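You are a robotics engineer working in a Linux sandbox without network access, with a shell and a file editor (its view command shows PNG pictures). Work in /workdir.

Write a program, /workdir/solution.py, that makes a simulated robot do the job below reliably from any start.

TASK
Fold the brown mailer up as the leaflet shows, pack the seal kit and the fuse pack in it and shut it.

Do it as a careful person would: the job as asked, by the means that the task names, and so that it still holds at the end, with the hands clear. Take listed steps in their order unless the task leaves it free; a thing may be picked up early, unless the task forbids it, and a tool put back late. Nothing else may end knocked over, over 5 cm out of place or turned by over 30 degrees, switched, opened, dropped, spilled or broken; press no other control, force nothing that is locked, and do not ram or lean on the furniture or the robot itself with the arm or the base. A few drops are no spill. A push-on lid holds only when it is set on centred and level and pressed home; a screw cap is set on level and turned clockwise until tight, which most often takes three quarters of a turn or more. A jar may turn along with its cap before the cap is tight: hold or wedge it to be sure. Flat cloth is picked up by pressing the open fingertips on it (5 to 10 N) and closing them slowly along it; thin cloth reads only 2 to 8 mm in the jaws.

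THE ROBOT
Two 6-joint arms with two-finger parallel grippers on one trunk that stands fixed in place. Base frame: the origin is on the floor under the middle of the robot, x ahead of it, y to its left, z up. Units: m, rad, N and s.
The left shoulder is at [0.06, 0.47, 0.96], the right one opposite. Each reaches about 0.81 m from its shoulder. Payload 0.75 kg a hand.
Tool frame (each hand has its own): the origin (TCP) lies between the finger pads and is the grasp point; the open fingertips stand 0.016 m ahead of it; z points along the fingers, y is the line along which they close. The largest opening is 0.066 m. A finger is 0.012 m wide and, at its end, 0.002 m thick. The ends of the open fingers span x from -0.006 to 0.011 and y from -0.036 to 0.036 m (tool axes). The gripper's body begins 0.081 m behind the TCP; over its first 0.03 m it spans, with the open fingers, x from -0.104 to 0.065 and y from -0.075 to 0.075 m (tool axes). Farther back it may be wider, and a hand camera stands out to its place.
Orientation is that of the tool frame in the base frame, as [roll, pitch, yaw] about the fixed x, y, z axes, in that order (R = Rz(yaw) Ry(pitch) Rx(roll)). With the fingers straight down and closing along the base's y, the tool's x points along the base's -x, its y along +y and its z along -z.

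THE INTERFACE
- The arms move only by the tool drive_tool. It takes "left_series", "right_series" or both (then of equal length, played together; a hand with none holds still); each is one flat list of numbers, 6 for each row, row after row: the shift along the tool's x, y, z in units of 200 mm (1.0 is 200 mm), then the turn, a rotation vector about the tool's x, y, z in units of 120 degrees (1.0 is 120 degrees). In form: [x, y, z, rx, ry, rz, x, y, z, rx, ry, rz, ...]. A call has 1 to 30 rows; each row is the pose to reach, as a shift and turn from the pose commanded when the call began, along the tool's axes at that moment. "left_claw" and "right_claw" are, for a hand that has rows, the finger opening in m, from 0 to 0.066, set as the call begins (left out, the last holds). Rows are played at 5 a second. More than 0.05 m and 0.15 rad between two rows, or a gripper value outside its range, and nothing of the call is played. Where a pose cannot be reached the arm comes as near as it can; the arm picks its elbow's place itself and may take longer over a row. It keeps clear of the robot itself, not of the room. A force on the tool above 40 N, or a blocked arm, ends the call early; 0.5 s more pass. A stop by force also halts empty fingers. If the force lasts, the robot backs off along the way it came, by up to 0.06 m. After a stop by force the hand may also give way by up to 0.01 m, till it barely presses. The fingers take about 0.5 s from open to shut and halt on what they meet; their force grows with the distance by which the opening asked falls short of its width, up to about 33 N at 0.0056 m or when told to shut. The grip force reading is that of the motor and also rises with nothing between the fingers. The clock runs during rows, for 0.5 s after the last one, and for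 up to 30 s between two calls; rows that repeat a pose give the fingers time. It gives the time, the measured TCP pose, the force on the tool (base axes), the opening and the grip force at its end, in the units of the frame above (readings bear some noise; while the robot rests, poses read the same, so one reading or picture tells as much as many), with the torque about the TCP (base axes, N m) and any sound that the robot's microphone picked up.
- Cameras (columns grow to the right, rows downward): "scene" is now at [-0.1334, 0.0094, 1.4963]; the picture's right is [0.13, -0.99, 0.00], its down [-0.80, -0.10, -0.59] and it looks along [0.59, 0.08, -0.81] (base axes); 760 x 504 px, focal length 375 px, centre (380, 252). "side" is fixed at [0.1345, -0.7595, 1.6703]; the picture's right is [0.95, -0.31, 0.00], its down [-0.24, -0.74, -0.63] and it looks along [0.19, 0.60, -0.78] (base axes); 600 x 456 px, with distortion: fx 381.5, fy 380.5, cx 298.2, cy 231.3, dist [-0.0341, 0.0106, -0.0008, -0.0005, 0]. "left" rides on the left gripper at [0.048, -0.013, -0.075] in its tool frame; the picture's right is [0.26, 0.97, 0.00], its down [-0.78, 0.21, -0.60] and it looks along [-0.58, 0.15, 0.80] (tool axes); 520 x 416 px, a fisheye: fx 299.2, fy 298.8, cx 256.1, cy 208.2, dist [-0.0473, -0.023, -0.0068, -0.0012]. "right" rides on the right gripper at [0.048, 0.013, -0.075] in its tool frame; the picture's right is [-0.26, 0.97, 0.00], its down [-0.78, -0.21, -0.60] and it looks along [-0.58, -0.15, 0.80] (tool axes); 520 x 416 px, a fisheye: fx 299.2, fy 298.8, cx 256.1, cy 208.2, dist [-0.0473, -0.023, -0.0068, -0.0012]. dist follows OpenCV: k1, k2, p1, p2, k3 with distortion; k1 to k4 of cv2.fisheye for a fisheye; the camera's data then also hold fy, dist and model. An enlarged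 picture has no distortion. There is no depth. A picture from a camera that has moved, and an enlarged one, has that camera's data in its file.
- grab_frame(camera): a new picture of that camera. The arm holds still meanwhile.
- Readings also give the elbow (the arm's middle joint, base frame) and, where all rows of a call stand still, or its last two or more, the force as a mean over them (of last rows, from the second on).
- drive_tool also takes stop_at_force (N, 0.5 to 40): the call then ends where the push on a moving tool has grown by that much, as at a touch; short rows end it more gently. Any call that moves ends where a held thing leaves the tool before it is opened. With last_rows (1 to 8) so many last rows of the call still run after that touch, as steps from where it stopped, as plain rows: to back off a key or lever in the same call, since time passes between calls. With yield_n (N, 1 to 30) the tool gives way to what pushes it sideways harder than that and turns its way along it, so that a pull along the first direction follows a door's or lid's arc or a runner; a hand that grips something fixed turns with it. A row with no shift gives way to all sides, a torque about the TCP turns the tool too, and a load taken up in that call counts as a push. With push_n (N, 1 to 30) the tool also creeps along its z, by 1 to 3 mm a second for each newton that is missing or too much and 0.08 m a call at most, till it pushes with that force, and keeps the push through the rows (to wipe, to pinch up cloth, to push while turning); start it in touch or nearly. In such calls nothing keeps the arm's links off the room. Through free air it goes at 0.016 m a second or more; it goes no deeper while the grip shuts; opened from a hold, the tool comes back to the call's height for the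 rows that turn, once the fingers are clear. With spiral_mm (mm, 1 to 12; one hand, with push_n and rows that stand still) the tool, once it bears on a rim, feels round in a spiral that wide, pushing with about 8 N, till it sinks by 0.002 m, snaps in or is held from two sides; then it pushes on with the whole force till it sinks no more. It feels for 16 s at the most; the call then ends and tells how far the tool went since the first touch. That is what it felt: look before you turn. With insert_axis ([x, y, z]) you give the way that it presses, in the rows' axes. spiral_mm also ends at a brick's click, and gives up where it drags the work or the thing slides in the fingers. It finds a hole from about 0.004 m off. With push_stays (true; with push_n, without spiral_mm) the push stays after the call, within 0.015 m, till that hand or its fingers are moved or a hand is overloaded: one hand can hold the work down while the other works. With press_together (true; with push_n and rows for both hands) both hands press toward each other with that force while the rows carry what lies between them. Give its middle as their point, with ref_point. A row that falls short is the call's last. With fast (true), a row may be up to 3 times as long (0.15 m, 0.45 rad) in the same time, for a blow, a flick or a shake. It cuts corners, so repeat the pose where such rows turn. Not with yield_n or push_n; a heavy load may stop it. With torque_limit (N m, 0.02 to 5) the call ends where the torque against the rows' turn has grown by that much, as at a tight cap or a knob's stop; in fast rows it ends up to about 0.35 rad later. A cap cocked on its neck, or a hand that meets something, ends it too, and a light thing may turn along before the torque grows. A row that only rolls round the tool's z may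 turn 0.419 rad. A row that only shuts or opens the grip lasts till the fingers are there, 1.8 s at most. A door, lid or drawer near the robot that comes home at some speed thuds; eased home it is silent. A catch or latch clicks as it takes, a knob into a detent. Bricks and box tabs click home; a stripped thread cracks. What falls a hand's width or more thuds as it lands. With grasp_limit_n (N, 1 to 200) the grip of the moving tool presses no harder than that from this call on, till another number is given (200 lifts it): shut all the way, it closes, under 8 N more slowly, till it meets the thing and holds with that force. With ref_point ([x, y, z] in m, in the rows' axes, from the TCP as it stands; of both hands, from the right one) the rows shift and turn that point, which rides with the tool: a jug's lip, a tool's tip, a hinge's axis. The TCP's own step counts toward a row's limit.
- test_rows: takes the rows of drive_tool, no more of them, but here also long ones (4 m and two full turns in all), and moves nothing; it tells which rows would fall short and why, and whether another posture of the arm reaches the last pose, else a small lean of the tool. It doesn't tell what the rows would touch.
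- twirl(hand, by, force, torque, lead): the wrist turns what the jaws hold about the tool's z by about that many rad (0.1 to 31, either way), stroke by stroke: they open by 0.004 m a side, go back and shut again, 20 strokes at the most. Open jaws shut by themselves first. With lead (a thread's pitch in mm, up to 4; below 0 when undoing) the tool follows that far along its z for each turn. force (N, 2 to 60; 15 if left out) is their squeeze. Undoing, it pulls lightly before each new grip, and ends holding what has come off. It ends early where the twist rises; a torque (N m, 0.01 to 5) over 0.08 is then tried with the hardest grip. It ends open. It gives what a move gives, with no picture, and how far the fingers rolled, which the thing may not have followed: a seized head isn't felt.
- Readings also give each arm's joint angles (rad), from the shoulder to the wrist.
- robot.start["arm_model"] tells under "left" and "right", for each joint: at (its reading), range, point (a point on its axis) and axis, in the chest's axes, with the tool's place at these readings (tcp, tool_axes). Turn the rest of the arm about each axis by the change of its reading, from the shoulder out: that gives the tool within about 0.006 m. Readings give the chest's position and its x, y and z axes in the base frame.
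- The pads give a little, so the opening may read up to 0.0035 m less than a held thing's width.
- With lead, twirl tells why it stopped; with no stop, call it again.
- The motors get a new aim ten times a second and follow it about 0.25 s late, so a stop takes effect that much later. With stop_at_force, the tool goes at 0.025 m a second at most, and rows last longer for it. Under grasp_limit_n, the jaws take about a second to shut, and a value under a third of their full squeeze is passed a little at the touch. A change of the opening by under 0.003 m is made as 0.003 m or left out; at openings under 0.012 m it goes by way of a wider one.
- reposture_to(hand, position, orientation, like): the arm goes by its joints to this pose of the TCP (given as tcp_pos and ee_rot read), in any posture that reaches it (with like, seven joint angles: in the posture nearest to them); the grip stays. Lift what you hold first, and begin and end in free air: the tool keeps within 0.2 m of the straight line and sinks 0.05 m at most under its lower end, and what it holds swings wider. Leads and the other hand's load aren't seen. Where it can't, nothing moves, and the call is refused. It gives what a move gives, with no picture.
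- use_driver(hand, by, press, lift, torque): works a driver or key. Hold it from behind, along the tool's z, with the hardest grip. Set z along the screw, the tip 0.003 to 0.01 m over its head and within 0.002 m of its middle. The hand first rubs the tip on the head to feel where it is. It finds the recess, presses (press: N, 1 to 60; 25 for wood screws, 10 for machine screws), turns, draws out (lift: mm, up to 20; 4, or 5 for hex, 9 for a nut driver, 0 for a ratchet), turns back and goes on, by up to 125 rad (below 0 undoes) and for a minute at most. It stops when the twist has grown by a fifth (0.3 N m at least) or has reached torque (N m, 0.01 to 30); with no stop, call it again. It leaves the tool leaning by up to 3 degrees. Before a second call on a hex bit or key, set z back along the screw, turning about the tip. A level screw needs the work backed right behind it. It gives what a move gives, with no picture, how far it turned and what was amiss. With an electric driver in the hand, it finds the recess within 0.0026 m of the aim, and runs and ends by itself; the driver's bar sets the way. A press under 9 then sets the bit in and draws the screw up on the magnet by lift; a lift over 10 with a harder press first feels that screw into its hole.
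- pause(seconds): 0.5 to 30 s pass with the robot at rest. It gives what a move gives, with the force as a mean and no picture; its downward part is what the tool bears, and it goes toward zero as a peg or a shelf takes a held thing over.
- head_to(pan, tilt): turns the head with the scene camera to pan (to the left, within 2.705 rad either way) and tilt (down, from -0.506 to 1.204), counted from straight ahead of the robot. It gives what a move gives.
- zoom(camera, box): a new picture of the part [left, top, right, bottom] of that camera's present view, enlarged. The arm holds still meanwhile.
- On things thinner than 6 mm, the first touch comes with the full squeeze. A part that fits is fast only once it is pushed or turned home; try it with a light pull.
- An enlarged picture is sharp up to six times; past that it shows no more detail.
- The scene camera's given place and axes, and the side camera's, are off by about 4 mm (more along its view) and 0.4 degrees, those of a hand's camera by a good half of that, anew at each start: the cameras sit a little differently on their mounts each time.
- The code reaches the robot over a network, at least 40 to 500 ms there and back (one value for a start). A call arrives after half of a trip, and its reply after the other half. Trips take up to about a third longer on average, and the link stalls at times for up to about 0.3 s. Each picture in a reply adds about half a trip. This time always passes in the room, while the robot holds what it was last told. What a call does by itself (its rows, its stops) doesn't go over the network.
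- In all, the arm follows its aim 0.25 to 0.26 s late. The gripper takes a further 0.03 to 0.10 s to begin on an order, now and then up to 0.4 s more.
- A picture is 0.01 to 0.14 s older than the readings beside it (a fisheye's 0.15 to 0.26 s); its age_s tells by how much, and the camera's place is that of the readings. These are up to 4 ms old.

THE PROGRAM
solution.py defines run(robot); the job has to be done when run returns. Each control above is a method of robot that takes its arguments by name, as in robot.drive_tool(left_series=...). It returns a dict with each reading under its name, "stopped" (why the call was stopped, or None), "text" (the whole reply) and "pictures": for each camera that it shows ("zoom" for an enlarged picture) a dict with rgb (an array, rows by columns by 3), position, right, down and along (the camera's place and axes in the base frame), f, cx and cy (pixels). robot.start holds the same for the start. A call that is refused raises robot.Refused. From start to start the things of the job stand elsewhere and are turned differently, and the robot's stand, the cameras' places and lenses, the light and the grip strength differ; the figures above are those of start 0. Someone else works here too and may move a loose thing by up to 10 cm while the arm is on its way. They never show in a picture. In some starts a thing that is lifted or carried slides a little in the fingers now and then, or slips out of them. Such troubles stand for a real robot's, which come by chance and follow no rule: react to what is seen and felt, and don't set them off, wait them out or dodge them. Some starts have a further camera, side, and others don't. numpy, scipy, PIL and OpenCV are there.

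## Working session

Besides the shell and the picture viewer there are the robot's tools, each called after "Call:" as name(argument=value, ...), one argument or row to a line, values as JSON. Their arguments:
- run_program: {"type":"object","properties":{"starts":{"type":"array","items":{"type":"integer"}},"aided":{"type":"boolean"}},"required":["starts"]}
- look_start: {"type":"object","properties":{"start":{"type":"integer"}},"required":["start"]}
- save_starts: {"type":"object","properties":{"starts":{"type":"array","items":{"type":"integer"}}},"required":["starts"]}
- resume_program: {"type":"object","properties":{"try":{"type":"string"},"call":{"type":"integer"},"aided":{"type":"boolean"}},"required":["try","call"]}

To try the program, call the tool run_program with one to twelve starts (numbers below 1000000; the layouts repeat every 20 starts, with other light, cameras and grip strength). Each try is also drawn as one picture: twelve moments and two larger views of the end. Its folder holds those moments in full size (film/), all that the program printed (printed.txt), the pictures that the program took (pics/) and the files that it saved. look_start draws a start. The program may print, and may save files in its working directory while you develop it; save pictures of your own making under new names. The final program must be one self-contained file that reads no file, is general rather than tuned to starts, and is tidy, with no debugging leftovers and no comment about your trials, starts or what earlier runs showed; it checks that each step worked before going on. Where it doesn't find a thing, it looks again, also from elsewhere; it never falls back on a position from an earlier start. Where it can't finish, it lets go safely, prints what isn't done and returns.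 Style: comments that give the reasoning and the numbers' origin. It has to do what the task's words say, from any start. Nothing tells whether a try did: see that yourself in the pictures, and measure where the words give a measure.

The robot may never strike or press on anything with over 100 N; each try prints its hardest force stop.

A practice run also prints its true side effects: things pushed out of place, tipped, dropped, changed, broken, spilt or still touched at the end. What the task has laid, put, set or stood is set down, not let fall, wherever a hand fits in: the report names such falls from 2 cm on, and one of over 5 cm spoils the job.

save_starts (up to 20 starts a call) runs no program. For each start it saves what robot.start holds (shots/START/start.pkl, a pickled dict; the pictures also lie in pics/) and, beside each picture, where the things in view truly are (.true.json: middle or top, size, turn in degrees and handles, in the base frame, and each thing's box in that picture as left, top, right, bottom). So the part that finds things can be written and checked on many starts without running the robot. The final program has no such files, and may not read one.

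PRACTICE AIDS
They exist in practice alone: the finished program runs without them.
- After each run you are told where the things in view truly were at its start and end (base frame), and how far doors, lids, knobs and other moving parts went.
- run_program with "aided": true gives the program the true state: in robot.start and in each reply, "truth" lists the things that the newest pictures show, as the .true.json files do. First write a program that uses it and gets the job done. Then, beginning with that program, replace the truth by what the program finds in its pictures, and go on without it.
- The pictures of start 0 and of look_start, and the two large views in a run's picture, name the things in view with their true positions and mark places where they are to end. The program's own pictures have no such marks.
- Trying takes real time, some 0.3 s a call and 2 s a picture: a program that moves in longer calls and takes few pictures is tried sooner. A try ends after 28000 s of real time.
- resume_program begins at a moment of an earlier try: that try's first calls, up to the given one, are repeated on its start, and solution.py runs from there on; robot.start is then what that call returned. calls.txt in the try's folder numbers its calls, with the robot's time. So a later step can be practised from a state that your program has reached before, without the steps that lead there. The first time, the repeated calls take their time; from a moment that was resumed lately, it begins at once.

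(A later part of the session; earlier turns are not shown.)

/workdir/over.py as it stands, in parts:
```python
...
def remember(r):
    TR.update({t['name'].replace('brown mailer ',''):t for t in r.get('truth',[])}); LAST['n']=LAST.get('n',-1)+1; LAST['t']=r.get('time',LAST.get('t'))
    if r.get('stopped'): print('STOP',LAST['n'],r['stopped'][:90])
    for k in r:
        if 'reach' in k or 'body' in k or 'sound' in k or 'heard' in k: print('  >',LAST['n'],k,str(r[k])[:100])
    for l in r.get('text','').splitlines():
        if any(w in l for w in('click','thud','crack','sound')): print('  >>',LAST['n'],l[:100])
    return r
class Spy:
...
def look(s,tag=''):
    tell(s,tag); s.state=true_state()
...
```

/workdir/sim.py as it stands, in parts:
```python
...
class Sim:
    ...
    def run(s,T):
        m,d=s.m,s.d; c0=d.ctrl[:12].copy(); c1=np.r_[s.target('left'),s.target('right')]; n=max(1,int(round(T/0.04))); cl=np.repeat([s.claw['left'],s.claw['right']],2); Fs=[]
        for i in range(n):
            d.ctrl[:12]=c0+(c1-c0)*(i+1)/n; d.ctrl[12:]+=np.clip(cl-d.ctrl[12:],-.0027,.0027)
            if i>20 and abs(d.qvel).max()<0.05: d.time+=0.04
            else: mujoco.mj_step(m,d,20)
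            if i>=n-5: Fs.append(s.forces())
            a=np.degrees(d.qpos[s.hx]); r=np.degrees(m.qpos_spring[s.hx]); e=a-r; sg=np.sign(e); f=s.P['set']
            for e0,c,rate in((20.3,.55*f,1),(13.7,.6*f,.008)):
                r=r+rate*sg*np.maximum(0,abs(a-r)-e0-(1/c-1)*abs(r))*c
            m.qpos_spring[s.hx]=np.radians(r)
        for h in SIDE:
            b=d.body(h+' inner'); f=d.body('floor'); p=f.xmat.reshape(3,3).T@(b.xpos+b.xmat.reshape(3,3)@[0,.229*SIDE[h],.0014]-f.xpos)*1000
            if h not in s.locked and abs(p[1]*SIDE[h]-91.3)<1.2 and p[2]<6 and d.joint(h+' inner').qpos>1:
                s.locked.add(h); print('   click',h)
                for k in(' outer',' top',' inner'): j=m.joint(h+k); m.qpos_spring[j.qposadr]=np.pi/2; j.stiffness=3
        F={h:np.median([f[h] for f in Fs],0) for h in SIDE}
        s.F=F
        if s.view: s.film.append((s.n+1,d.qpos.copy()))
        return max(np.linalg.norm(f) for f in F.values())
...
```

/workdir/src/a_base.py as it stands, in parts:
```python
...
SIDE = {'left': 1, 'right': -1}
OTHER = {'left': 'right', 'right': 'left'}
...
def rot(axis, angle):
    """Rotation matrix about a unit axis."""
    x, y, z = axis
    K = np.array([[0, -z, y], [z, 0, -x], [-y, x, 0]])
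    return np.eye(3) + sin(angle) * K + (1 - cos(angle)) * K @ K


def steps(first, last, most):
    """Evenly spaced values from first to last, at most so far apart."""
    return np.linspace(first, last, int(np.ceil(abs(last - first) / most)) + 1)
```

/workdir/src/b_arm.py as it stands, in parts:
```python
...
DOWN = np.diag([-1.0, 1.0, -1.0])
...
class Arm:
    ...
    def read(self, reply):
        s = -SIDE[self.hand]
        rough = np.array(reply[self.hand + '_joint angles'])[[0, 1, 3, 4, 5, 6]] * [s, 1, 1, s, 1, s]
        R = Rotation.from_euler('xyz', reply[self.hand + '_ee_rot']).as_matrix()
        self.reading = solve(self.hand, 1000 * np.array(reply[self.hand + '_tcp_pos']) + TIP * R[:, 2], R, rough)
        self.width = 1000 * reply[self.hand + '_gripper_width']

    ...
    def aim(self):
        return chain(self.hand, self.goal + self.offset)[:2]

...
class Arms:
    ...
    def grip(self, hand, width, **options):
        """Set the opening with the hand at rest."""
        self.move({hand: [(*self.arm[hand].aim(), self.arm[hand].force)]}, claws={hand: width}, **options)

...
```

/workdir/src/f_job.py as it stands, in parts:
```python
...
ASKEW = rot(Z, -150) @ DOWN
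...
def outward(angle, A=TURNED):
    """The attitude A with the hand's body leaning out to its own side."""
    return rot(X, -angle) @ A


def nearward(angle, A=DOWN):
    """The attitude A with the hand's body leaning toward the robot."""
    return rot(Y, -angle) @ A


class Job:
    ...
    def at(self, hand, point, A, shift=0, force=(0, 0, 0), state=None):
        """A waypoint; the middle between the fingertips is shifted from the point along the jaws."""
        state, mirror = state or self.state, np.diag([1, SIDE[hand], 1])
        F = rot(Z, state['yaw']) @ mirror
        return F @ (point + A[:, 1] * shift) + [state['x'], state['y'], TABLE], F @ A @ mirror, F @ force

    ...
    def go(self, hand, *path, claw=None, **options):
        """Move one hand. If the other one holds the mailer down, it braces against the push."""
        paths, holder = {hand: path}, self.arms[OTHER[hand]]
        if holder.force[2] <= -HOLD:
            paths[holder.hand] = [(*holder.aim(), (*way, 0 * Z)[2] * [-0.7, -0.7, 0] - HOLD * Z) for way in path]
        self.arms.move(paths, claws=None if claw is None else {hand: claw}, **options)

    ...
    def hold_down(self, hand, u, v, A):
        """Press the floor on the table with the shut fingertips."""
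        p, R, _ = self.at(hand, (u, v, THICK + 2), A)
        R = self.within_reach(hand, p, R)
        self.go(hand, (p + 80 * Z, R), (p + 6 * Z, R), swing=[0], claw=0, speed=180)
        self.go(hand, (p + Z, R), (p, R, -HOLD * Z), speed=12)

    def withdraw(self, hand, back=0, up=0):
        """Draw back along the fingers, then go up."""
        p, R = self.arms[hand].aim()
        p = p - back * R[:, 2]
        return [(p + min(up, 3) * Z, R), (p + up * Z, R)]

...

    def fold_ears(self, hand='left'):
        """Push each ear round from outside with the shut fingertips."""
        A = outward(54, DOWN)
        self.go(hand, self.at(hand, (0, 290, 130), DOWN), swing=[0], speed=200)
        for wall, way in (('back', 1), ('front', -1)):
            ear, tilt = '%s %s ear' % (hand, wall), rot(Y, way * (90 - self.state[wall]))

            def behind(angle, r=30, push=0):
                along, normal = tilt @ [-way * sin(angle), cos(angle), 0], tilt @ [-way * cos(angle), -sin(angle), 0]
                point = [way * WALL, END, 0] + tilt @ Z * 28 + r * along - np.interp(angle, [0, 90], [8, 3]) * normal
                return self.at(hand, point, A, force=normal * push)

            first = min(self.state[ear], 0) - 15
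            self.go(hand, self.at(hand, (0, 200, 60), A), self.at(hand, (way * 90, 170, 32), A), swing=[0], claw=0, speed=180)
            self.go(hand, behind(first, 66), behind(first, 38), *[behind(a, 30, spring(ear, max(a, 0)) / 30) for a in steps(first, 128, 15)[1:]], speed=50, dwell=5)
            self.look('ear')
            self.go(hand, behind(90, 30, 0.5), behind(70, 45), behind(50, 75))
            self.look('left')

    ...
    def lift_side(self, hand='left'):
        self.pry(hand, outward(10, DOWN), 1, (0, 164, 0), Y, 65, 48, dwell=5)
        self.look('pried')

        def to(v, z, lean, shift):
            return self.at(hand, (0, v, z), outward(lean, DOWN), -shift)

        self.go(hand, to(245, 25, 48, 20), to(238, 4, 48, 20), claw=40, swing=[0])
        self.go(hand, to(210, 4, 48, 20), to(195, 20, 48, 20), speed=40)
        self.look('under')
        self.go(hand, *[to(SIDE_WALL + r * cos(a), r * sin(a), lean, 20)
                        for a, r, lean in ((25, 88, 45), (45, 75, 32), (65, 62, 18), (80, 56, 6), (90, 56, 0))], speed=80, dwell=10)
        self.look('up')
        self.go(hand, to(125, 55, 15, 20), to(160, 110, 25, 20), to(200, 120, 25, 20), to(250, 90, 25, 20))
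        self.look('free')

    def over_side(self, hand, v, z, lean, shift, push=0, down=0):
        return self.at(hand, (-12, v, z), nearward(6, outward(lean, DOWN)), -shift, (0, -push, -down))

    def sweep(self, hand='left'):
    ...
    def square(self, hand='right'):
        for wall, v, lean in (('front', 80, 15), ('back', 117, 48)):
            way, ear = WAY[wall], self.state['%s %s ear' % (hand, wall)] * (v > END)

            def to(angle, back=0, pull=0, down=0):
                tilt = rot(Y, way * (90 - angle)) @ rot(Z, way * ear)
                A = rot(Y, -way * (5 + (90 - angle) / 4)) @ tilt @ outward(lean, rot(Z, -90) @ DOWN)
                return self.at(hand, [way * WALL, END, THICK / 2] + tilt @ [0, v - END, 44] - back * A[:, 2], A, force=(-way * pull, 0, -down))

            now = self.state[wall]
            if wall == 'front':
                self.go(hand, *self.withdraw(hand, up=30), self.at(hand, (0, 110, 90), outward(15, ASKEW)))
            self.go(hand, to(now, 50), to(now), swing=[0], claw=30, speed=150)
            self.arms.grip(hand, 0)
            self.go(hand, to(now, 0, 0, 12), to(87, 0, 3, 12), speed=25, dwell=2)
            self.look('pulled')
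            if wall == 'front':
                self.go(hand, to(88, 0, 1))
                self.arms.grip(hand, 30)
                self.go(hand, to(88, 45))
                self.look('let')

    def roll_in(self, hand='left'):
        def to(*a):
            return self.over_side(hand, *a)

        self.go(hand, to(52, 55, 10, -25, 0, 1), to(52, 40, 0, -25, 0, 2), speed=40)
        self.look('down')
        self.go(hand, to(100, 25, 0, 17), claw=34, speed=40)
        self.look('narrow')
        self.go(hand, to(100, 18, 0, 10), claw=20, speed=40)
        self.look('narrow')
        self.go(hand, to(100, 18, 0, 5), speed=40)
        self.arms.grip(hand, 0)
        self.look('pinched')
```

```bash
cd /workdir
python - <<'E'
s=open('over.py').read()
s=s.replace("    for l in r.get('text','').splitlines():\n        if any(w in l for w in('click','thud','crack','sound')): print('  >>',LAST['n'],l[:100])\n","")
open('over.py','w').write(s)
s=open('src/f_job.py').read()
a=s.index("    def roll_in")
s=s[:a]+'''    def roll_in(self, hand='left'):
        def to(*a):
            return self.over_side(hand, *a)

        helper = OTHER[hand]
        self.go(hand, to(52, 58, 12, -25, 0, 1), to(52, 38, 0, -25, 0, 2), to(56, 30, 0, -25, 0, 2), speed=30)
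        self.look('down')
        self.go(helper, self.arms[helper].aim())
        if self.arms[helper].width > 1:
            self.arms.grip(helper, 30)
        self.go(helper, *self.withdraw(helper, back=60, up=60))
        self.arms.grip(hand, 0, grasp_limit_n=30)
        self.look('pinched')
        self.arms.grip(hand, 30, grasp_limit_n=200)
        self.go(hand, *self.withdraw(hand, up=55))
        self.look('up')

        def top(z, push=0):
            return self.at(hand, (-5, 94, z), nearward(4, outward(8, rot(Z, -90) @ DOWN)), force=-push * Z)

        self.go(hand, top(90), top(73), swing=[0], claw=0)
        self.go(hand, top(67, 4), top(67, 12), speed=15, dwell=2)
        self.go(hand, top(70), top(110))
        self.look('locked')

    def side2(self, hand='right'):
        self.hold_down(OTHER[hand], 0, 30, nearward(4, outward(22, ASKEW)))
        self.fold_ears(hand)
        self.lift_side(hand)
        self.sweep(hand)
        self.roll_in(hand)
'''
s=s.replace("to(87, 0, 3, 12)","to(86, 0, 1.5, 12)")
open('src/f_job.py','w').write(s)
s=open('sim.py').read()
s=s.replace("abs(p[1]*SIDE[h]-91.3)<1.2 and p[2]<6","abs(p[1]*SIDE[h]-91.8)<1.8 and p[2]<7")
open('sim.py','w').write(s)
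E
python loc.py 6 sweep square roll_in side2 | tail -42
python real.py "shoot('left','free','held','locked')" "j.side2()" "j.park('left')" "j.park('right')" "pic()" "j.look('end')"
```

```text
   touch 24 L outer/L:rail=5mm L outer/L:fish=5mm L top/L:rail=5mm L top/L:fish=4mm
   touch 25 L outer/L:rail=5mm L outer/L:fish=5mm L top/L:rail=4mm L top/L:fish=4mm
25 116s ear 404 -13 -0.3 | rbe=133  w 0 0 e 1 3
   touch 26 L outer/L:rail=5mm L outer/L:fish=5mm L top/L:rail=4mm L top/L:fish=4mm
26 118s left 404 -13 -0.3 | rbe=70  w 0 0 e 1 0
   touch 27 L outer/L:rail=5mm L outer/L:fish=5mm L top/L:rail=4mm L top/L:fish=4mm
   touch 28 L outer/L:rail=5mm L outer/L:fish=5mm L top/L:rail=4mm L top/L:fish=4mm
28 125s ear 404 -13 -0.6 | rfe=130  w 0 0 e 1 2
   touch 29 L outer/L:rail=5mm L outer/L:fish=5mm L top/L:rail=4mm L top/L:fish=4mm
29 127s left 404 -13 -0.6 | rfe=68 rbe=68  w 0 0 e 1 0
   touch 30 L outer/L:rail=5mm L outer/L:fish=5mm L top/L:rail=4mm L top/L:fish=4mm
   touch 31 L outer/L:rail=5mm L outer/L:fish=5mm L top/L:rail=4mm L top/L:fish=4mm
   touch 32 L outer/L:rail=4mm L outer/L:fish=5mm L top/L:rail=4mm L top/L:fish=4mm
   touch 33 L outer/L:rail=4mm L outer/L:fish=5mm L top/L:rail=3mm L top/L:fish=4mm
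33 139s   z0 0.3 dz 52.5 short -0.5 404 -13 -0.6 | rfe=66 rt=18 ri=37  w 0 66 e 2 6
   touch 34 L outer/L:rail=4mm L outer/L:fish=4mm L top/L:rail=3mm L top/L:fish=3mm
34 140s pried 404 -13 -0.6 | rbe=66 rt=4 ri=13  w 0 66 e 2 0
   touch 35 L outer/L:rail=4mm L outer/L:fish=4mm L top/L:rail=3mm L top/L:fish=3mm
   touch 36 L outer/L:rail=4mm L outer/L:fish=4mm L top/L:rail=3mm L top/L:fish=3mm
36 145s under 404 -13 -0.6 | ro=8  w 0 40 e 2 1
   touch 37 L outer/L:rail=1mm L outer/L:fish=4mm L top/L:rail=5.8N L top/L:fish=3mm L:rail/L front ear=5mm back/L:fish=5mm lid/L:fish=5mm L inner/L:rail=3mm
37 150s up 418 15 18.7 | lid=-24 rbe=68 ro=21 rt=68 ri=56  w 0 40 e 12 6
   touch 38 L:rail/L front ear=6mm back/L:fish=5mm lid/L:fish=5mm L outer/L:rail=1mm L top/L:rail=9.6N L inner/L:rail=3mm
38 153s free 422 16 20.6 | rfe=68 rbe=70 ro=6 rt=34 ri=26  w 0 40 e 13 0
   touch 39 back/L:fish=5mm lid/L:fish=5mm L outer/L:rail=1mm L top/L:rail=4N L inner/L:rail=3mm
   touch 40 back/L:fish=5mm lid/L:fish=6mm L outer/L:rail=1mm L top/L:rail=5.3N L inner/L:rail=3mm
40 158s upright 422 16 20.5 | lid=-22 ro=19 rt=45 ri=34  w 0 66 e 12 2
   touch 41 back/L:fish=6mm lid/L:fish=6mm L outer/L:rail=1mm L top/L:rail=7.7N L inner/L:rail=3mm
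41 160s over 422 16 20.6 | ro=23 rt=70 ri=54  w 0 66 e 12 14
   touch 42 back/L:fish=6mm lid/L:fish=6mm L outer/L:rail=1mm L top/L:rail=8.3N L inner/L:rail=3mm
42 161s held 422 16 20.6 | rfe=84 rbe=84 ro=26 rt=75 ri=51  w 0 50 e 12 20
   touch 43 back/L:fish=5mm lid/L:fish=5mm L outer/L:rail=1mm L top/L:rail=13.1N L inner/L:rail=3mm L:rail/R:rail=15N
43 163s down 422 16 20.6 | rfe=78 rbe=78 ro=5 rt=79 ri=66  w 0 50 e 12 24
   touch 44 back/L:fish=5mm lid/L:fish=5mm L outer/L:rail=1mm L top/L:rail=5.2N L inner/L:rail=3mm L:rail/R:rail=7.1N
   touch 45 back/L:fish=5mm lid/L:fish=5mm L outer/L:rail=1mm L top/L:rail=3.3N L inner/L:rail=3mm L:rail/R:rail=10.4N
46 168s pinched 417 43 16.9 | lid=-20 ro=-0 rt=76 ri=74  w 0 18 e 0 8
48 171s up 414 77 13.2 | rfe=64 rbe=70 ro=9 rt=42 ri=37  w 0 30 e 0 3
   touch 49 L:rail/R:d405=10.4N
   touch 50 L:rail/R:d405=15.9N
   touch 51 L:rail/R:d405=15N
51 177s locked 414 77 13.2 | ro=8 rt=40 ri=35  w 0 0 e 40 51
real 15s
```

```bash
cd /workdir && python - <<'E'
s=open('src/f_job.py').read()
s=s.replace("def fold_ears(self, hand='left'):","def fold_ears(self, hand='left', last=128, dwell=5):")
s=s.replace("return self.at(hand, point, A, force=normal * push)","return self.at(hand, point, rot(Z, way * np.interp(angle, [110, 160], [0, 22])) @ A, force=normal * push)")
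s=s.replace("steps(first, 128, 15)[1:]], speed=50, dwell=5)","steps(first, last, 15)[1:]], speed=50, dwell=dwell)")
s=s.replace('''        self.hold_down(OTHER[hand], 0, 30, nearward(4, outward(22, ASKEW)))
        self.fold_ears(hand)
        self.lift_side(hand)
        self.sweep(hand)
''','''        self.hold_down(OTHER[hand], -5, 35, nearward(4, outward(14, ASKEW)))
        self.fold_ears(hand, 158, 25)
        self.lift_side(hand)
        self.sweep(hand)
        self.go(OTHER[hand], *self.withdraw(OTHER[hand], up=20), self.at(OTHER[hand], (0, 70, 85), outward(14, ASKEW)), self.at(OTHER[hand], (0, 160, 90), outward(14, ASKEW)))
''')
open('src/f_job.py','w').write(s)
E
python loc.py 6 roll_in side2 | tail -32
```

```text
0 100s begin 404 -13 -0.3 | front=83 back=83 lid=-21 lfe=90 lbe=90 lo=90 lt=90 li=90 rfe=-7 rbe=-13  w 0 30 e 0 0
6 121s ear 404 -13 0.0 | rbe=164  w 0 0 e 2 1
7 123s left 404 -13 0.0 | rbe=93  w 0 0 e 2 0
   touch 9 R:d405/R wing=2.5N
   touch 10 R:d405/R wing=1.4N
10 136s ear 404 -13 -0.3 | rfe=153 rbe=91 rw=-32  w 0 0 e 2 5
   touch 11 R:d405/R wing=1N
11 138s left 404 -13 -0.3 | rfe=86 rw=-14  w 0 0 e 2 0
15 150s   z0 0.3 dz 52.5 short -0.5 404 -13 -0.3 | rfe=84 rw=-11 rt=18 ri=37  w 0 66 e 2 6
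16 152s pried 404 -13 -0.3 | rt=4 ri=13  w 0 66 e 2 0
18 157s under 404 -13 -0.3 | rbe=89 ro=8  w 0 40 e 2 1
   touch 19 R:d405/R wing=4mm lid/R:d405=5.9N R:d405/tuck=6mm L:rail/R:rail=8mm
19 162s up 406 -11 1.2 | lid=-26 rfe=86 ro=72  w 0 40 e 2 25
   touch 20 lid/R:d405=4.3N R:d405/tuck=6mm L:rail/R:rail=8mm R:d405/R wing=4mm
20 165s free 420 -0 10.9 | back=92 lid=-23 lw=2 lt=82 rfe=83 ro=34 ri=15  w 0 40 e 13 0
22 169s upright 420 -0 10.9 | rfe=89 ro=85 rt=12 ri=18  w 0 66 e 13 1
23 172s over 420 -0 10.6 | lid=-22 ro=90 rt=52 ri=40  w 0 66 e 12 1
24 173s held 420 -0 10.6 | ro=85 rt=57 ri=46  w 0 50 e 12 1
   touch 26 R:d405/tuck=1mm lid/R:d405=0.5N R:d405/R wing=0mm
26 178s down 420 -0 10.9 | lid=-25 rw=-10 ro=86 rt=68 ri=69  w 0 50 e 0 1
   touch 27 lid/R:d405=0.2N R:d405/R wing=0mm
   touch 28 lid/R:d405=0.2N R:d405/R wing=0mm
   click right
   touch 29 lid/R:d405=0.8N R:d405/R wing=0mm
29 183s pinched 419 15 10.2 | ro=89 rt=82 ri=98  w 0 6 e 0 3
   touch 30 lid/R:d405=0.2N R:d405/R wing=0.2N
   touch 31 lid/R:d405=1mm R:d405/R wing=1.1N
31 186s up 418 11 10.8 | lid=-22 rw=-13 ri=88 tilt 13 w 0 30 e 0 2
   touch 32 R:d405/R wing=0mm lid/R:d405=2mm
34 192s locked 337 -90 100.9 | lid=-26 rw=-11 ri=97 tilt 6 w 0 6 e 1 2
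real 11s
```

```bash
cd /workdir && python - <<'E'
s=open('src/f_job.py').read()
s=s.replace("A = outward(54, DOWN)","A = outward(54, rot(Z, 20) @ DOWN)").replace("[110, 160], [0, 22]","[110, 160], [0, 14]")
s=s.replace("return self.at(hand, (0, v, z), outward(lean, DOWN), -shift)","return self.at(hand, (0, v, z), nearward(max(0, 16 - lean / 2), outward(lean, DOWN)), -shift)")
s=s.replace("(65, 62, 18), (80, 56, 6), (90, 56, 0))","(65, 62, 20), (80, 56, 12), (90, 56, 8))")
s=s.replace("nearward(6, outward(lean, DOWN)), -shift, (0","nearward(11, outward(lean, DOWN)), -shift, (0").replace("(-12, v, z), nearward(11","(-8, v, z), nearward(11")
open('src/f_job.py','w').write(s)
E
python loc.py 6 roll_in side2 | tail -32
```

```text
0 100s begin 404 -13 -0.3 | front=83 back=83 lid=-21 lfe=90 lbe=90 lo=90 lt=90 li=90 rfe=-7 rbe=-13  w 0 30 e 0 0
   touch 5 R:rail/R wing=6mm
6 121s ear 404 -13 0.0 | rbe=164  w 0 0 e 2 1
7 123s left 404 -13 0.0 | rbe=92  w 0 0 e 2 0
10 136s ear 404 -13 -0.3 | rfe=160 rbe=90  w 0 0 e 2 2
11 138s left 404 -13 -0.6 | rfe=89  w 0 0 e 2 0
15 150s   z0 0.3 dz 52.5 short -0.5 404 -13 -0.3 | rfe=87 rt=18 ri=37  w 0 66 e 2 6
16 151s pried 404 -13 -0.3 | rt=4 ri=13  w 0 66 e 2 0
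18 156s under 404 -13 -0.3 | ro=8  w 0 40 e 2 1
   touch 19 R inner/R:fish=2mm
19 161s up 403 -12 -0.6 | rfe=89 ro=89 rt=1  w 0 40 e 2 2
   touch 20 R inner/R:fish=2mm
20 164s free 403 -11 -1.2 | ro=44 rt=10 ri=30  w 0 40 e 3 0
22 168s upright 403 -11 -1.2 | ro=82 rt=13  w 0 66 e 3 1
23 170s over 403 -11 -1.2 | ro=90 rt=41 ri=52  w 0 66 e 3 1
24 171s held 403 -11 -1.2 | ro=84 rt=47 ri=58  w 0 50 e 3 0
26 177s down 403 -11 -1.2 | rbe=89 rt=67 ri=70  w 0 50 e 0 1
   click right
29 181s pinched 404 2 -1.2 | ro=89 rt=91 ri=90  w 0 9 e 0 3
31 184s up 404 2 -1.2 |   w 0 30 e 0 1
34 191s locked 404 2 -1.2 |   w 0 0 e 1 0
real 11s
```

```bash
cd /workdir && tail -2 runs/046_start6/calls.txt; python real.py "shoot('left','free','held','locked')" "j.side2()" "j.park('left')" "j.park('right')" "pic()" "j.look('end')"
```

```text
141 298.7 s drive_tool
142 298.8 s zoom
```

Call:
resume_program(
  try="046_start6",
  call=142,
  aided=true,
)

```text
start 6: the program ran to its end; ended at 399 s after 45 calls; force stops 0; side effects: spares mailer right side is still touched; spares mailer right inner is still touched; picture: runs/047_start6/film.png
truly, at the start (base frame, m): brown mailer middle [0.343, -0.005, 0.741], turned -83.0 degrees; seal kit middle [0.539, 0.279, 0.749], turned 55.0 degrees; brown mailer inside top [0.347, -0.004, 0.743], turned -83.0 degrees; fuse pack middle [0.5, -0.23, 0.749], turned -88.0 degrees; brown mailer left outer wall middle [0.327, 0.124, 0.741], turned to -0.0 degrees (shut 90.0, open 0.0); brown mailer left wall top middle [0.323, 0.159, 0.741], turned to 0.0 degrees (shut 90.0, open 0.0); brown mailer left inner wall middle [0.318, 0.193, 0.741], turned to 0.0 degrees (shut 90.0, open 0.0); brown mailer left back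 ear middle [0.416, 0.126, 0.741], turned to 0.0 degrees (shut 90.0, open 0.0); brown mailer left front ear middle [0.239, 0.104, 0.741], turned to -0.0 degrees (shut 90.0, open 0.0); brown mailer back wall middle [0.433, 0.006, 0.741], turned to -0.0 degrees (shut 90.0, open 0.0); brown mailer front wall middle [0.253, -0.016, 0.741], turned to 0.0 degrees (shut 90.0, open 0.0); brown mailer left lid wing middle [0.508, 0.127, 0.741], turned to 0.0 degrees (shut 90.0, open 0.0); brown mailer lid middle [0.521, 0.017, 0.741], turned to -0.0 degrees (shut 90.0, open 0.0); brown mailer right outer wall middle [0.359, -0.134, 0.741], turned to -0.0 degrees (shut 90.0, open 0.0); brown mailer right back ear middle [0.446, -0.114, 0.741], turned to 0.0 degrees (shut 90.0, open 0.0); brown mailer right front ear middle [0.269, -0.136, 0.741], turned to -0.0 degrees (shut 90.0, open 0.0)
truly, at the end (base frame, m): brown mailer middle [0.287, -0.289, 0.825], turned -1.0 degrees; seal kit middle [0.545, 0.275, 0.749], turned 57.0 degrees; brown mailer inside top [0.287, -0.284, 0.825], turned -1.0 degrees; fuse pack middle [0.5, -0.23, 0.749], turned -88.0 degrees; brown mailer right front ear middle [0.379, -0.313, 0.872], turned to 89.5 degrees (shut 90.0, open 0.0); brown mailer right wall top middle [0.378, -0.271, 0.893], turned to 79.6 degrees (shut 90.0, open 0.0); brown mailer right inner wall middle [0.377, -0.28, 0.864], turned to 100.8 degrees (shut 90.0, open 0.0); brown mailer right outer wall middle [0.383, -0.281, 0.863], turned to 89.7 degrees (shut 90.0, open 0.0); brown mailer right back ear middle [0.381, -0.249, 0.852], turned to 89.5 degrees (shut 90.0, open 0.0); brown mailer front wall middle [0.283, -0.336, 0.872], turned to 88.7 degrees (shut 90.0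, open 0.0); brown mailer right lid wing middle [0.392, -0.174, 0.918], turned to -0.5 degrees (shut 90.0, open 0.0); brown mailer back wall middle [0.287, -0.222, 0.837], turned to 88.5 degrees (shut 90.0, open 0.0); brown mailer lid middle [0.282, -0.172, 0.908], turned to -24.3 degrees (shut 90.0, open 0.0); brown mailer left inner wall middle [0.194, -0.277, 0.849], turned to 98.9 degrees (shut 90.0, open 0.0); brown mailer left front ear middle [0.189, -0.31, 0.856], turned to 89.5 degrees (shut 90.0, open 0.0); brown mailer left wall top middle [0.188, -0.268, 0.878], turned to 80.3 degrees (shut 90.0, open 0.0)
truly, parts that move: brown mailer left outer wall turns from 90 (shut) to 0 (open) degrees: -0 at the start, -0 to 90.2 on the way, 89.6 at the end; brown mailer left wall top turns from 90 (shut) to 0 (open) degrees: 0 at the start, 0 to 80.4 on the way, 80.3 at the end; brown mailer left inner wall turns from 90 (shut) to 0 (open) degrees: 0 at the start, 0 to 104.4 on the way, 98.9 at the end; brown mailer left back ear turns from 90 (shut) to 0 (open) degrees: 0 at the start, 0 to 0 on the way, 0 at the end; brown mailer left front ear turns from 90 (shut) to 0 (open) degrees: -0 at the start, -0 to 89.8 on the way, 89.5 at the end; brown mailer back wall turns from 90 (shut) to 0 (open) degrees: -0 at the start, -0 to 88.5 on the way, 88.5 at the end; brown mailer front wall turns from 90 (shut) to 0 (open) degrees: 0 at the start, 0 to 88.7 on the way, 88.7 at the end; brown mailer left lid wing turns from 90 (shut) to 0 (open) degrees: 0 at the start, -1 to 0 on the way, -1 at the end
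0 299s begin 405 -15 0.6 | back=88 lid=-22 lo=90 lt=80 li=99 rfe=-7 rbe=-13  w 0 30 e 0 0
9 325s ear 405 -15 0.6 | front=88 lfe=90 rbe=161  w 0 0 e 2 3
10 327s left 405 -15 0.6 | rbe=94  w 0 0 e 2 1
14 339s ear 405 -15 0.6 | rfe=172  w 0 0 e 2 1
15 342s left 405 -15 0.6 | rfe=102  w 0 0 e 2 1
20 353s   z0 0.6 dz 52.0 short -0.4 405 -15 0.6 | rt=12 ri=43  w 0 66 e 2 6
21 355s pried 405 -15 0.6 | rt=-1 ri=18  w 0 66 e 2 1
23 359s under 405 -15 0.6 | ro=5 rt=3 ri=22  w 0 40 e 2 2
24 364s up 405 -15 0.6 | ro=87 ri=19  w 0 40 e 2 5
25 367s free 405 -15 0.6 | ro=44 rt=1  w 0 40 e 2 2
28 371s upright 405 -15 0.6 | ro=88  w 0 66 e 2 1
29 373s over 405 -15 0.6 | rbe=96 ro=91 rt=53 ri=42  w 0 66 e 2 1
30 374s held 405 -15 0.6 | rbe=95 ro=85 rt=61 ri=44  w 0 50 e 2 1
33 379s down 405 -15 0.6 | rfe=92 rbe=92 ro=88 rt=93  w 0 50 e 1 1
36 384s pinched 405 -8 0.9 | rfe=90 rbe=90 rt=90 ri=74  w 0 20 e 2 3
38 387s up 395 -17 -0.5 | rt=86 ri=61 tilt 23 w 0 30 e 2 3
  > 40 heard click, click
41 394s locked 298 -111 88.5 | lid=-24 rt=80 ri=101 tilt 18 w 0 8 e 2 4
45 399s end 287 -289 88.5 |  tilt 18 w 0 8 e 3 1
```

```bash
cd /workdir && ls && wc -l src/*.py *.py && cat src/a_base.py src/b_arm.py
```

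```text
att.py
dev.py
dry.py
e1.py
e2.py
err.py
fit0.py
ident.py
kin.py
last.sh
lib0.py
lib1.py
loc.py
mont.py
over.py
pics
real.py
runs
setst.py
shots
sim.py
solution.py
src
start0
tmp
    42 src/a_base.py
   188 src/b_arm.py
    57 src/c_mailer.py
   292 src/f_job.py
     5 att.py
    43 dev.py
    40 dry.py
    21 e1.py
    32 e2.py
    17 err.py
    46 fit0.py
    25 ident.py
    24 kin.py
    72 lib0.py
   118 lib1.py
    21 loc.py
    15 mont.py
    39 over.py
    34 real.py
    11 setst.py
   184 sim.py
   649 solution.py
  1975 total
"""Fold the brown mailer as the leaflet shows, pack the seal kit and the fuse pack, and shut it."""
import cv2
import numpy as np
from scipy.spatial.transform import Rotation

# Lengths are in mm and angles in degrees throughout, except for joint angles (rad) and for what
# goes to or comes from the robot (m, rad).
TABLE = 740.0
SIDE = {'left': 1, 'right': -1}
OTHER = {'left': 'right', 'right': 'left'}
X, Y, Z = np.eye(3)


class Failed(Exception):
    """A step that cannot be finished."""


def sin(a):
    return np.sin(np.radians(a))


def cos(a):
    return np.cos(np.radians(a))


def unit(v):
    v = np.asarray(v, float)
    return v / (np.linalg.norm(v, axis=-1, keepdims=True) + 1e-12)


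def rot(axis, angle):
    """Rotation matrix about a unit axis."""
    x, y, z = axis
    K = np.array([[0, -z, y], [z, 0, -x], [-y, x, 0]])
    return np.eye(3) + sin(angle) * K + (1 - cos(angle)) * K @ K


def steps(first, last, most):
    """Evenly spaced values from first to last, at most so far apart."""
    return np.linspace(first, last, int(np.ceil(abs(last - first) / most)) + 1)


# ---------------------------------------------------------------------------------------------
# The arms
# ---------------------------------------------------------------------------------------------
# Link lengths as in robot.start["arm_model"]. Poses are those of the point between the
# fingertips, which stands TIP ahead of the TCP, since all folding is done with the very tips.
UPPER_X, UPPER_Z, FOREARM, HAND, TIP = 59.55, 300.0, 300.0, 216.0, 16.0
Q_MIN = np.array([-3.05, -1.81, 0.27, -3.05, -1.83, -3.05])
Q_MAX = np.array([3.05, 1.21, 3.05, 3.05, 2.18, 3.05])
OPEN = 66.0
ROWS_PER_S = 5
DOWN = np.diag([-1.0, 1.0, -1.0])
# The joints, identified from command minus reading: the lag from dry friction (rad), the sag
# (rad for each mm of the hand's lever about the joint) and the stiffness (N mm/rad).
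FRICTION = np.array([2.7, 14.0, 6.0, 2.5, 3.0, 2.5]) * 1e-3
SAG = np.array([0, 41, 27, 65, 35, 0]) * 1e-6
STIFFNESS = np.array([65, 250, 250, 40, 55, 20]) * 1e3


def shoulder(hand):
    return np.array([60.0, 470.0 * SIDE[hand], 960.0])


def chain(hand, q):
    """Fingertip position, tool axes, and each joint's axis and a point on it."""
    a = np.degrees(q)
    waist = rot(Z, a[0])
    elbow = shoulder(hand) + waist @ rot(Y, a[1]) @ [UPPER_X, 0, UPPER_Z]
    fore = waist @ rot(Y, a[1] + a[2]) @ rot(Z, a[3])
    wrist = elbow + FOREARM * fore[:, 2]
    R = fore @ rot(Y, a[4]) @ rot(Z, a[5])
    axes = np.array([Z, waist[:, 1], waist[:, 1], fore[:, 2], fore[:, 1], R[:, 2]])
    points = np.array([shoulder(hand), shoulder(hand), elbow, wrist, wrist, wrist])
    return wrist + HAND * R[:, 2], R, axes, points


def solve(hand, p, R, near=None):
    """Joint angles for a pose, elbow up; with near, the wrist posture closest to those angles."""
    d = p - HAND * R[:, 2] - shoulder(hand)
    upper, bent, reach = np.hypot(UPPER_X, UPPER_Z), np.arctan2(UPPER_X, UPPER_Z), np.linalg.norm(d)
    rise = np.arccos(np.clip((upper**2 + reach**2 - FOREARM**2) / (2 * upper * reach), -1, 1))
    bend = np.arccos(np.clip((reach**2 - upper**2 - FOREARM**2) / (2 * upper * FOREARM), -1, 1))
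    arm = [np.arctan2(d[1], d[0]), np.arctan2(np.hypot(d[0], d[1]), d[2]) - rise - bent, bend + bent]
    M = (rot(Z, np.degrees(arm[0])) @ rot(Y, np.degrees(arm[1] + arm[2]))).T @ R
    both = [np.array(arm + [np.arctan2(s * M[1, 2], s * M[0, 2]), s * np.arccos(np.clip(M[2, 2], -1, 1)),
                            np.arctan2(s * M[2, 1], -s * M[2, 0])]) for s in (1, -1)]
    if near is None:
        return both[0]
    return near + min(((q - near + np.pi) % (2 * np.pi) - np.pi for q in both), key=lambda d: abs(d).sum())


def step_between(hand, first, last):
    """The TCP's shift and turn from one set of joint angles to another, in the first one's tool axes."""
    (p0, R0), (p, R) = chain(hand, first)[:2], chain(hand, last)[:2]
    return (p - p0 - TIP * (R[:, 2] - R0[:, 2])) @ R0, Rotation.from_matrix(R0.T @ R).as_rotvec(degrees=True)


class Arm:
    """One arm's state. True joint angles are the readings plus a constant offset."""

    def __init__(self, hand, reply):
        self.hand = hand
        self.offset = np.zeros(6)
        self.sense = np.zeros(6)
        self.read(reply)
        self.adopt(self.reading)

    def read(self, reply):
        s = -SIDE[self.hand]
        rough = np.array(reply[self.hand + '_joint angles'])[[0, 1, 3, 4, 5, 6]] * [s, 1, 1, s, 1, s]
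        R = Rotation.from_euler('xyz', reply[self.hand + '_ee_rot']).as_matrix()
        self.reading = solve(self.hand, 1000 * np.array(reply[self.hand + '_tcp_pos']) + TIP * R[:, 2], R, rough)
        self.width = 1000 * reply[self.hand + '_gripper_width']

    def adopt(self, command):
        """Take over a command that the robot has set by itself."""
        self.command, self.goal, self.force = command, self.reading, np.zeros(3)

    def pose(self):
        return chain(self.hand, self.reading + self.offset)[:2]

    def aim(self):
        return chain(self.hand, self.goal + self.offset)[:2]

    def lead(self, q, force):
        """The command that brings the soft joints to q and has the fingertips push with a force."""
        self.sense = np.clip(self.sense + (q - self.goal) / 0.001, -1, 1)
        self.goal, self.force = q, force
        tip, R, axes, points = chain(self.hand, q)
        lever = np.cross(axes, points[3] + 100 * R[:, 2] - points)[:, 2]
        return q + SAG * lever + FRICTION * self.sense + np.cross(axes, tip - points) @ force / STIFFNESS


class Arms:
    """Moves the fingertips through true poses, making up for offsets, friction and sag."""

    def __init__(self, robot):
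        self.robot = robot
        self.arm = {hand: Arm(hand, robot.start) for hand in SIDE}

    def __getitem__(self, hand):
        return self.arm[hand]

    def note(self, reply):
        for arm in self.arm.values():
            arm.read(reply)
        return reply

    def wait(self, seconds):
        self.note(self.robot.pause(seconds=seconds))

    def reposture(self, hand, p, R):
        """Go to a pose by the robot's own path; this also makes its command known exactly."""
        q, s = solve(hand, p, R), -SIDE[hand]
        self.note(self.robot.reposture_to(
            hand=hand, position=((p - TIP * R[:, 2]) / 1000).tolist(),
            orientation=Rotation.from_matrix(R).as_euler('xyz').tolist(),
            like=np.insert(q * [s, 1, 1, s, 1, s], 2, 0).tolist()))
        self.arm[hand].adopt(q)

    def plan(self, paths, speed, swing):
        """Rows of (joint angles, force) for each hand, through its waypoints (p, R[, force])."""
        rows = {hand: [(self.arm[hand].goal, self.arm[hand].force)] for hand in paths}
        count = max(map(len, paths.values()))
        for i in range(count):
            legs, n = {}, 1
            for hand, path in paths.items():
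                offset = self.arm[hand].offset
                p, R, force = (*path[min(i, len(path) - 1)], np.zeros(3))[:3]
                q0, force0 = rows[hand][-1]
                p0, R0 = chain(hand, q0 + offset)[:2]
                turn, dq = Rotation.from_matrix(R0.T @ R).as_rotvec(), solve(hand, p, R) - offset - q0
                legs[hand] = p0, p - p0, R0, turn, q0, dq, force0, force - force0
                n = max(n, np.linalg.norm(p - p0) * ROWS_PER_S / speed, np.linalg.norm(force - force0) / 6,
                        abs(dq).max() / 0.25 if i in swing else np.linalg.norm(turn) / 0.12)
            n = int(np.ceil(n - 1e-3))
            times = [(k + 1) / n for k in range(n)]
            if i == count - 1 and speed > 45:
                times[-1:] = [1 - 0.25 / n, 1]  # ease in, or the soft joints overshoot
            for hand, (p0, dp, R0, turn, q0, dq, force0, dforce) in legs.items():
                offset = self.arm[hand].offset
                for t in times:
                    R = R0 @ Rotation.from_rotvec(turn * t).as_matrix()
                    q = q0 + dq * t if i in swing else solve(hand, p0 + dp * t, R, rows[hand][-1][0] + offset) - offset
                    if (q < Q_MIN).any() or (q > Q_MAX).any():
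                        raise Failed('a pose is out of the %s arm\'s reach' % hand + str((i, q.round(2))))
                    rows[hand].append((q, force0 + dforce * t))
        return {hand: r[1:] for hand, r in rows.items()}

    def move(self, paths, speed=120, swing=(), claws=None, dwell=0, **options):
        """Follow the waypoints in straight lines; the legs listed in swing go by the joints."""
        rows = self.plan(paths, speed, swing)
        commands = [{hand: self.arm[hand].command for hand in rows}]
        for row in zip(*(r + r[-1:] * dwell for r in rows.values())):
            last, new = commands[-1], {hand: self.arm[hand].lead(*step) for hand, step in zip(rows, row)}
            # A row may go 50 mm and 8.6 degrees, a fast one farther.
            size = np.max([np.linalg.norm(step_between(hand, last[hand], new[hand]), axis=1) for hand in rows], axis=0)
            parts = steps(0, 1, 1 / max(1, *size / ((80, 18) if swing else (48, 8))))[1:]
            commands += [{hand: last[hand] + t * (new[hand] - last[hand]) for hand in rows} for t in parts]
        for first in range(1, len(commands), 30):
            call = dict(options, fast=bool(swing), **{hand + '_claw': w / 1000 for hand, w in (claws or {}).items()})
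            for hand in rows:
                series = [step_between(hand, self.arm[hand].command, c[hand]) for c in commands[first:first + 30]]
                call[hand + '_series'] = (np.array(series) / [[200], [120]]).ravel().tolist()
                self.arm[hand].command = commands[first:first + 30][-1][hand]
            reply = self.note(self.robot.drive_tool(**call))
            if reply['stopped']:
                for arm in self.arm.values():
                    arm.adopt(arm.reading)
                raise Failed(reply['stopped'])
            if any('out of reach' in key for key in reply):
                raise Failed('an arm fell short of its pose')

    def grip(self, hand, width, **options):
        """Set the opening with the hand at rest."""
        self.move({hand: [(*self.arm[hand].aim(), self.arm[hand].force)]}, claws={hand: width}, **options)

    def insist(self, hand, most):
        """Push harder, with at most so many N, till the fingertips are where they were sent."""
        arm = self.arm[hand]
        for _ in range(3):
            p, R, axes, points = chain(hand, arm.goal + arm.offset)
            miss, lever = p - arm.pose()[0], np.cross(axes, p - points)
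            if np.linalg.norm(miss) < 2:
                break
            force = arm.force + np.linalg.solve(lever.T / STIFFNESS @ lever, miss)
            self.move({hand: [(p, R, force * min(1, most / np.linalg.norm(force)))]}, dwell=1)
```

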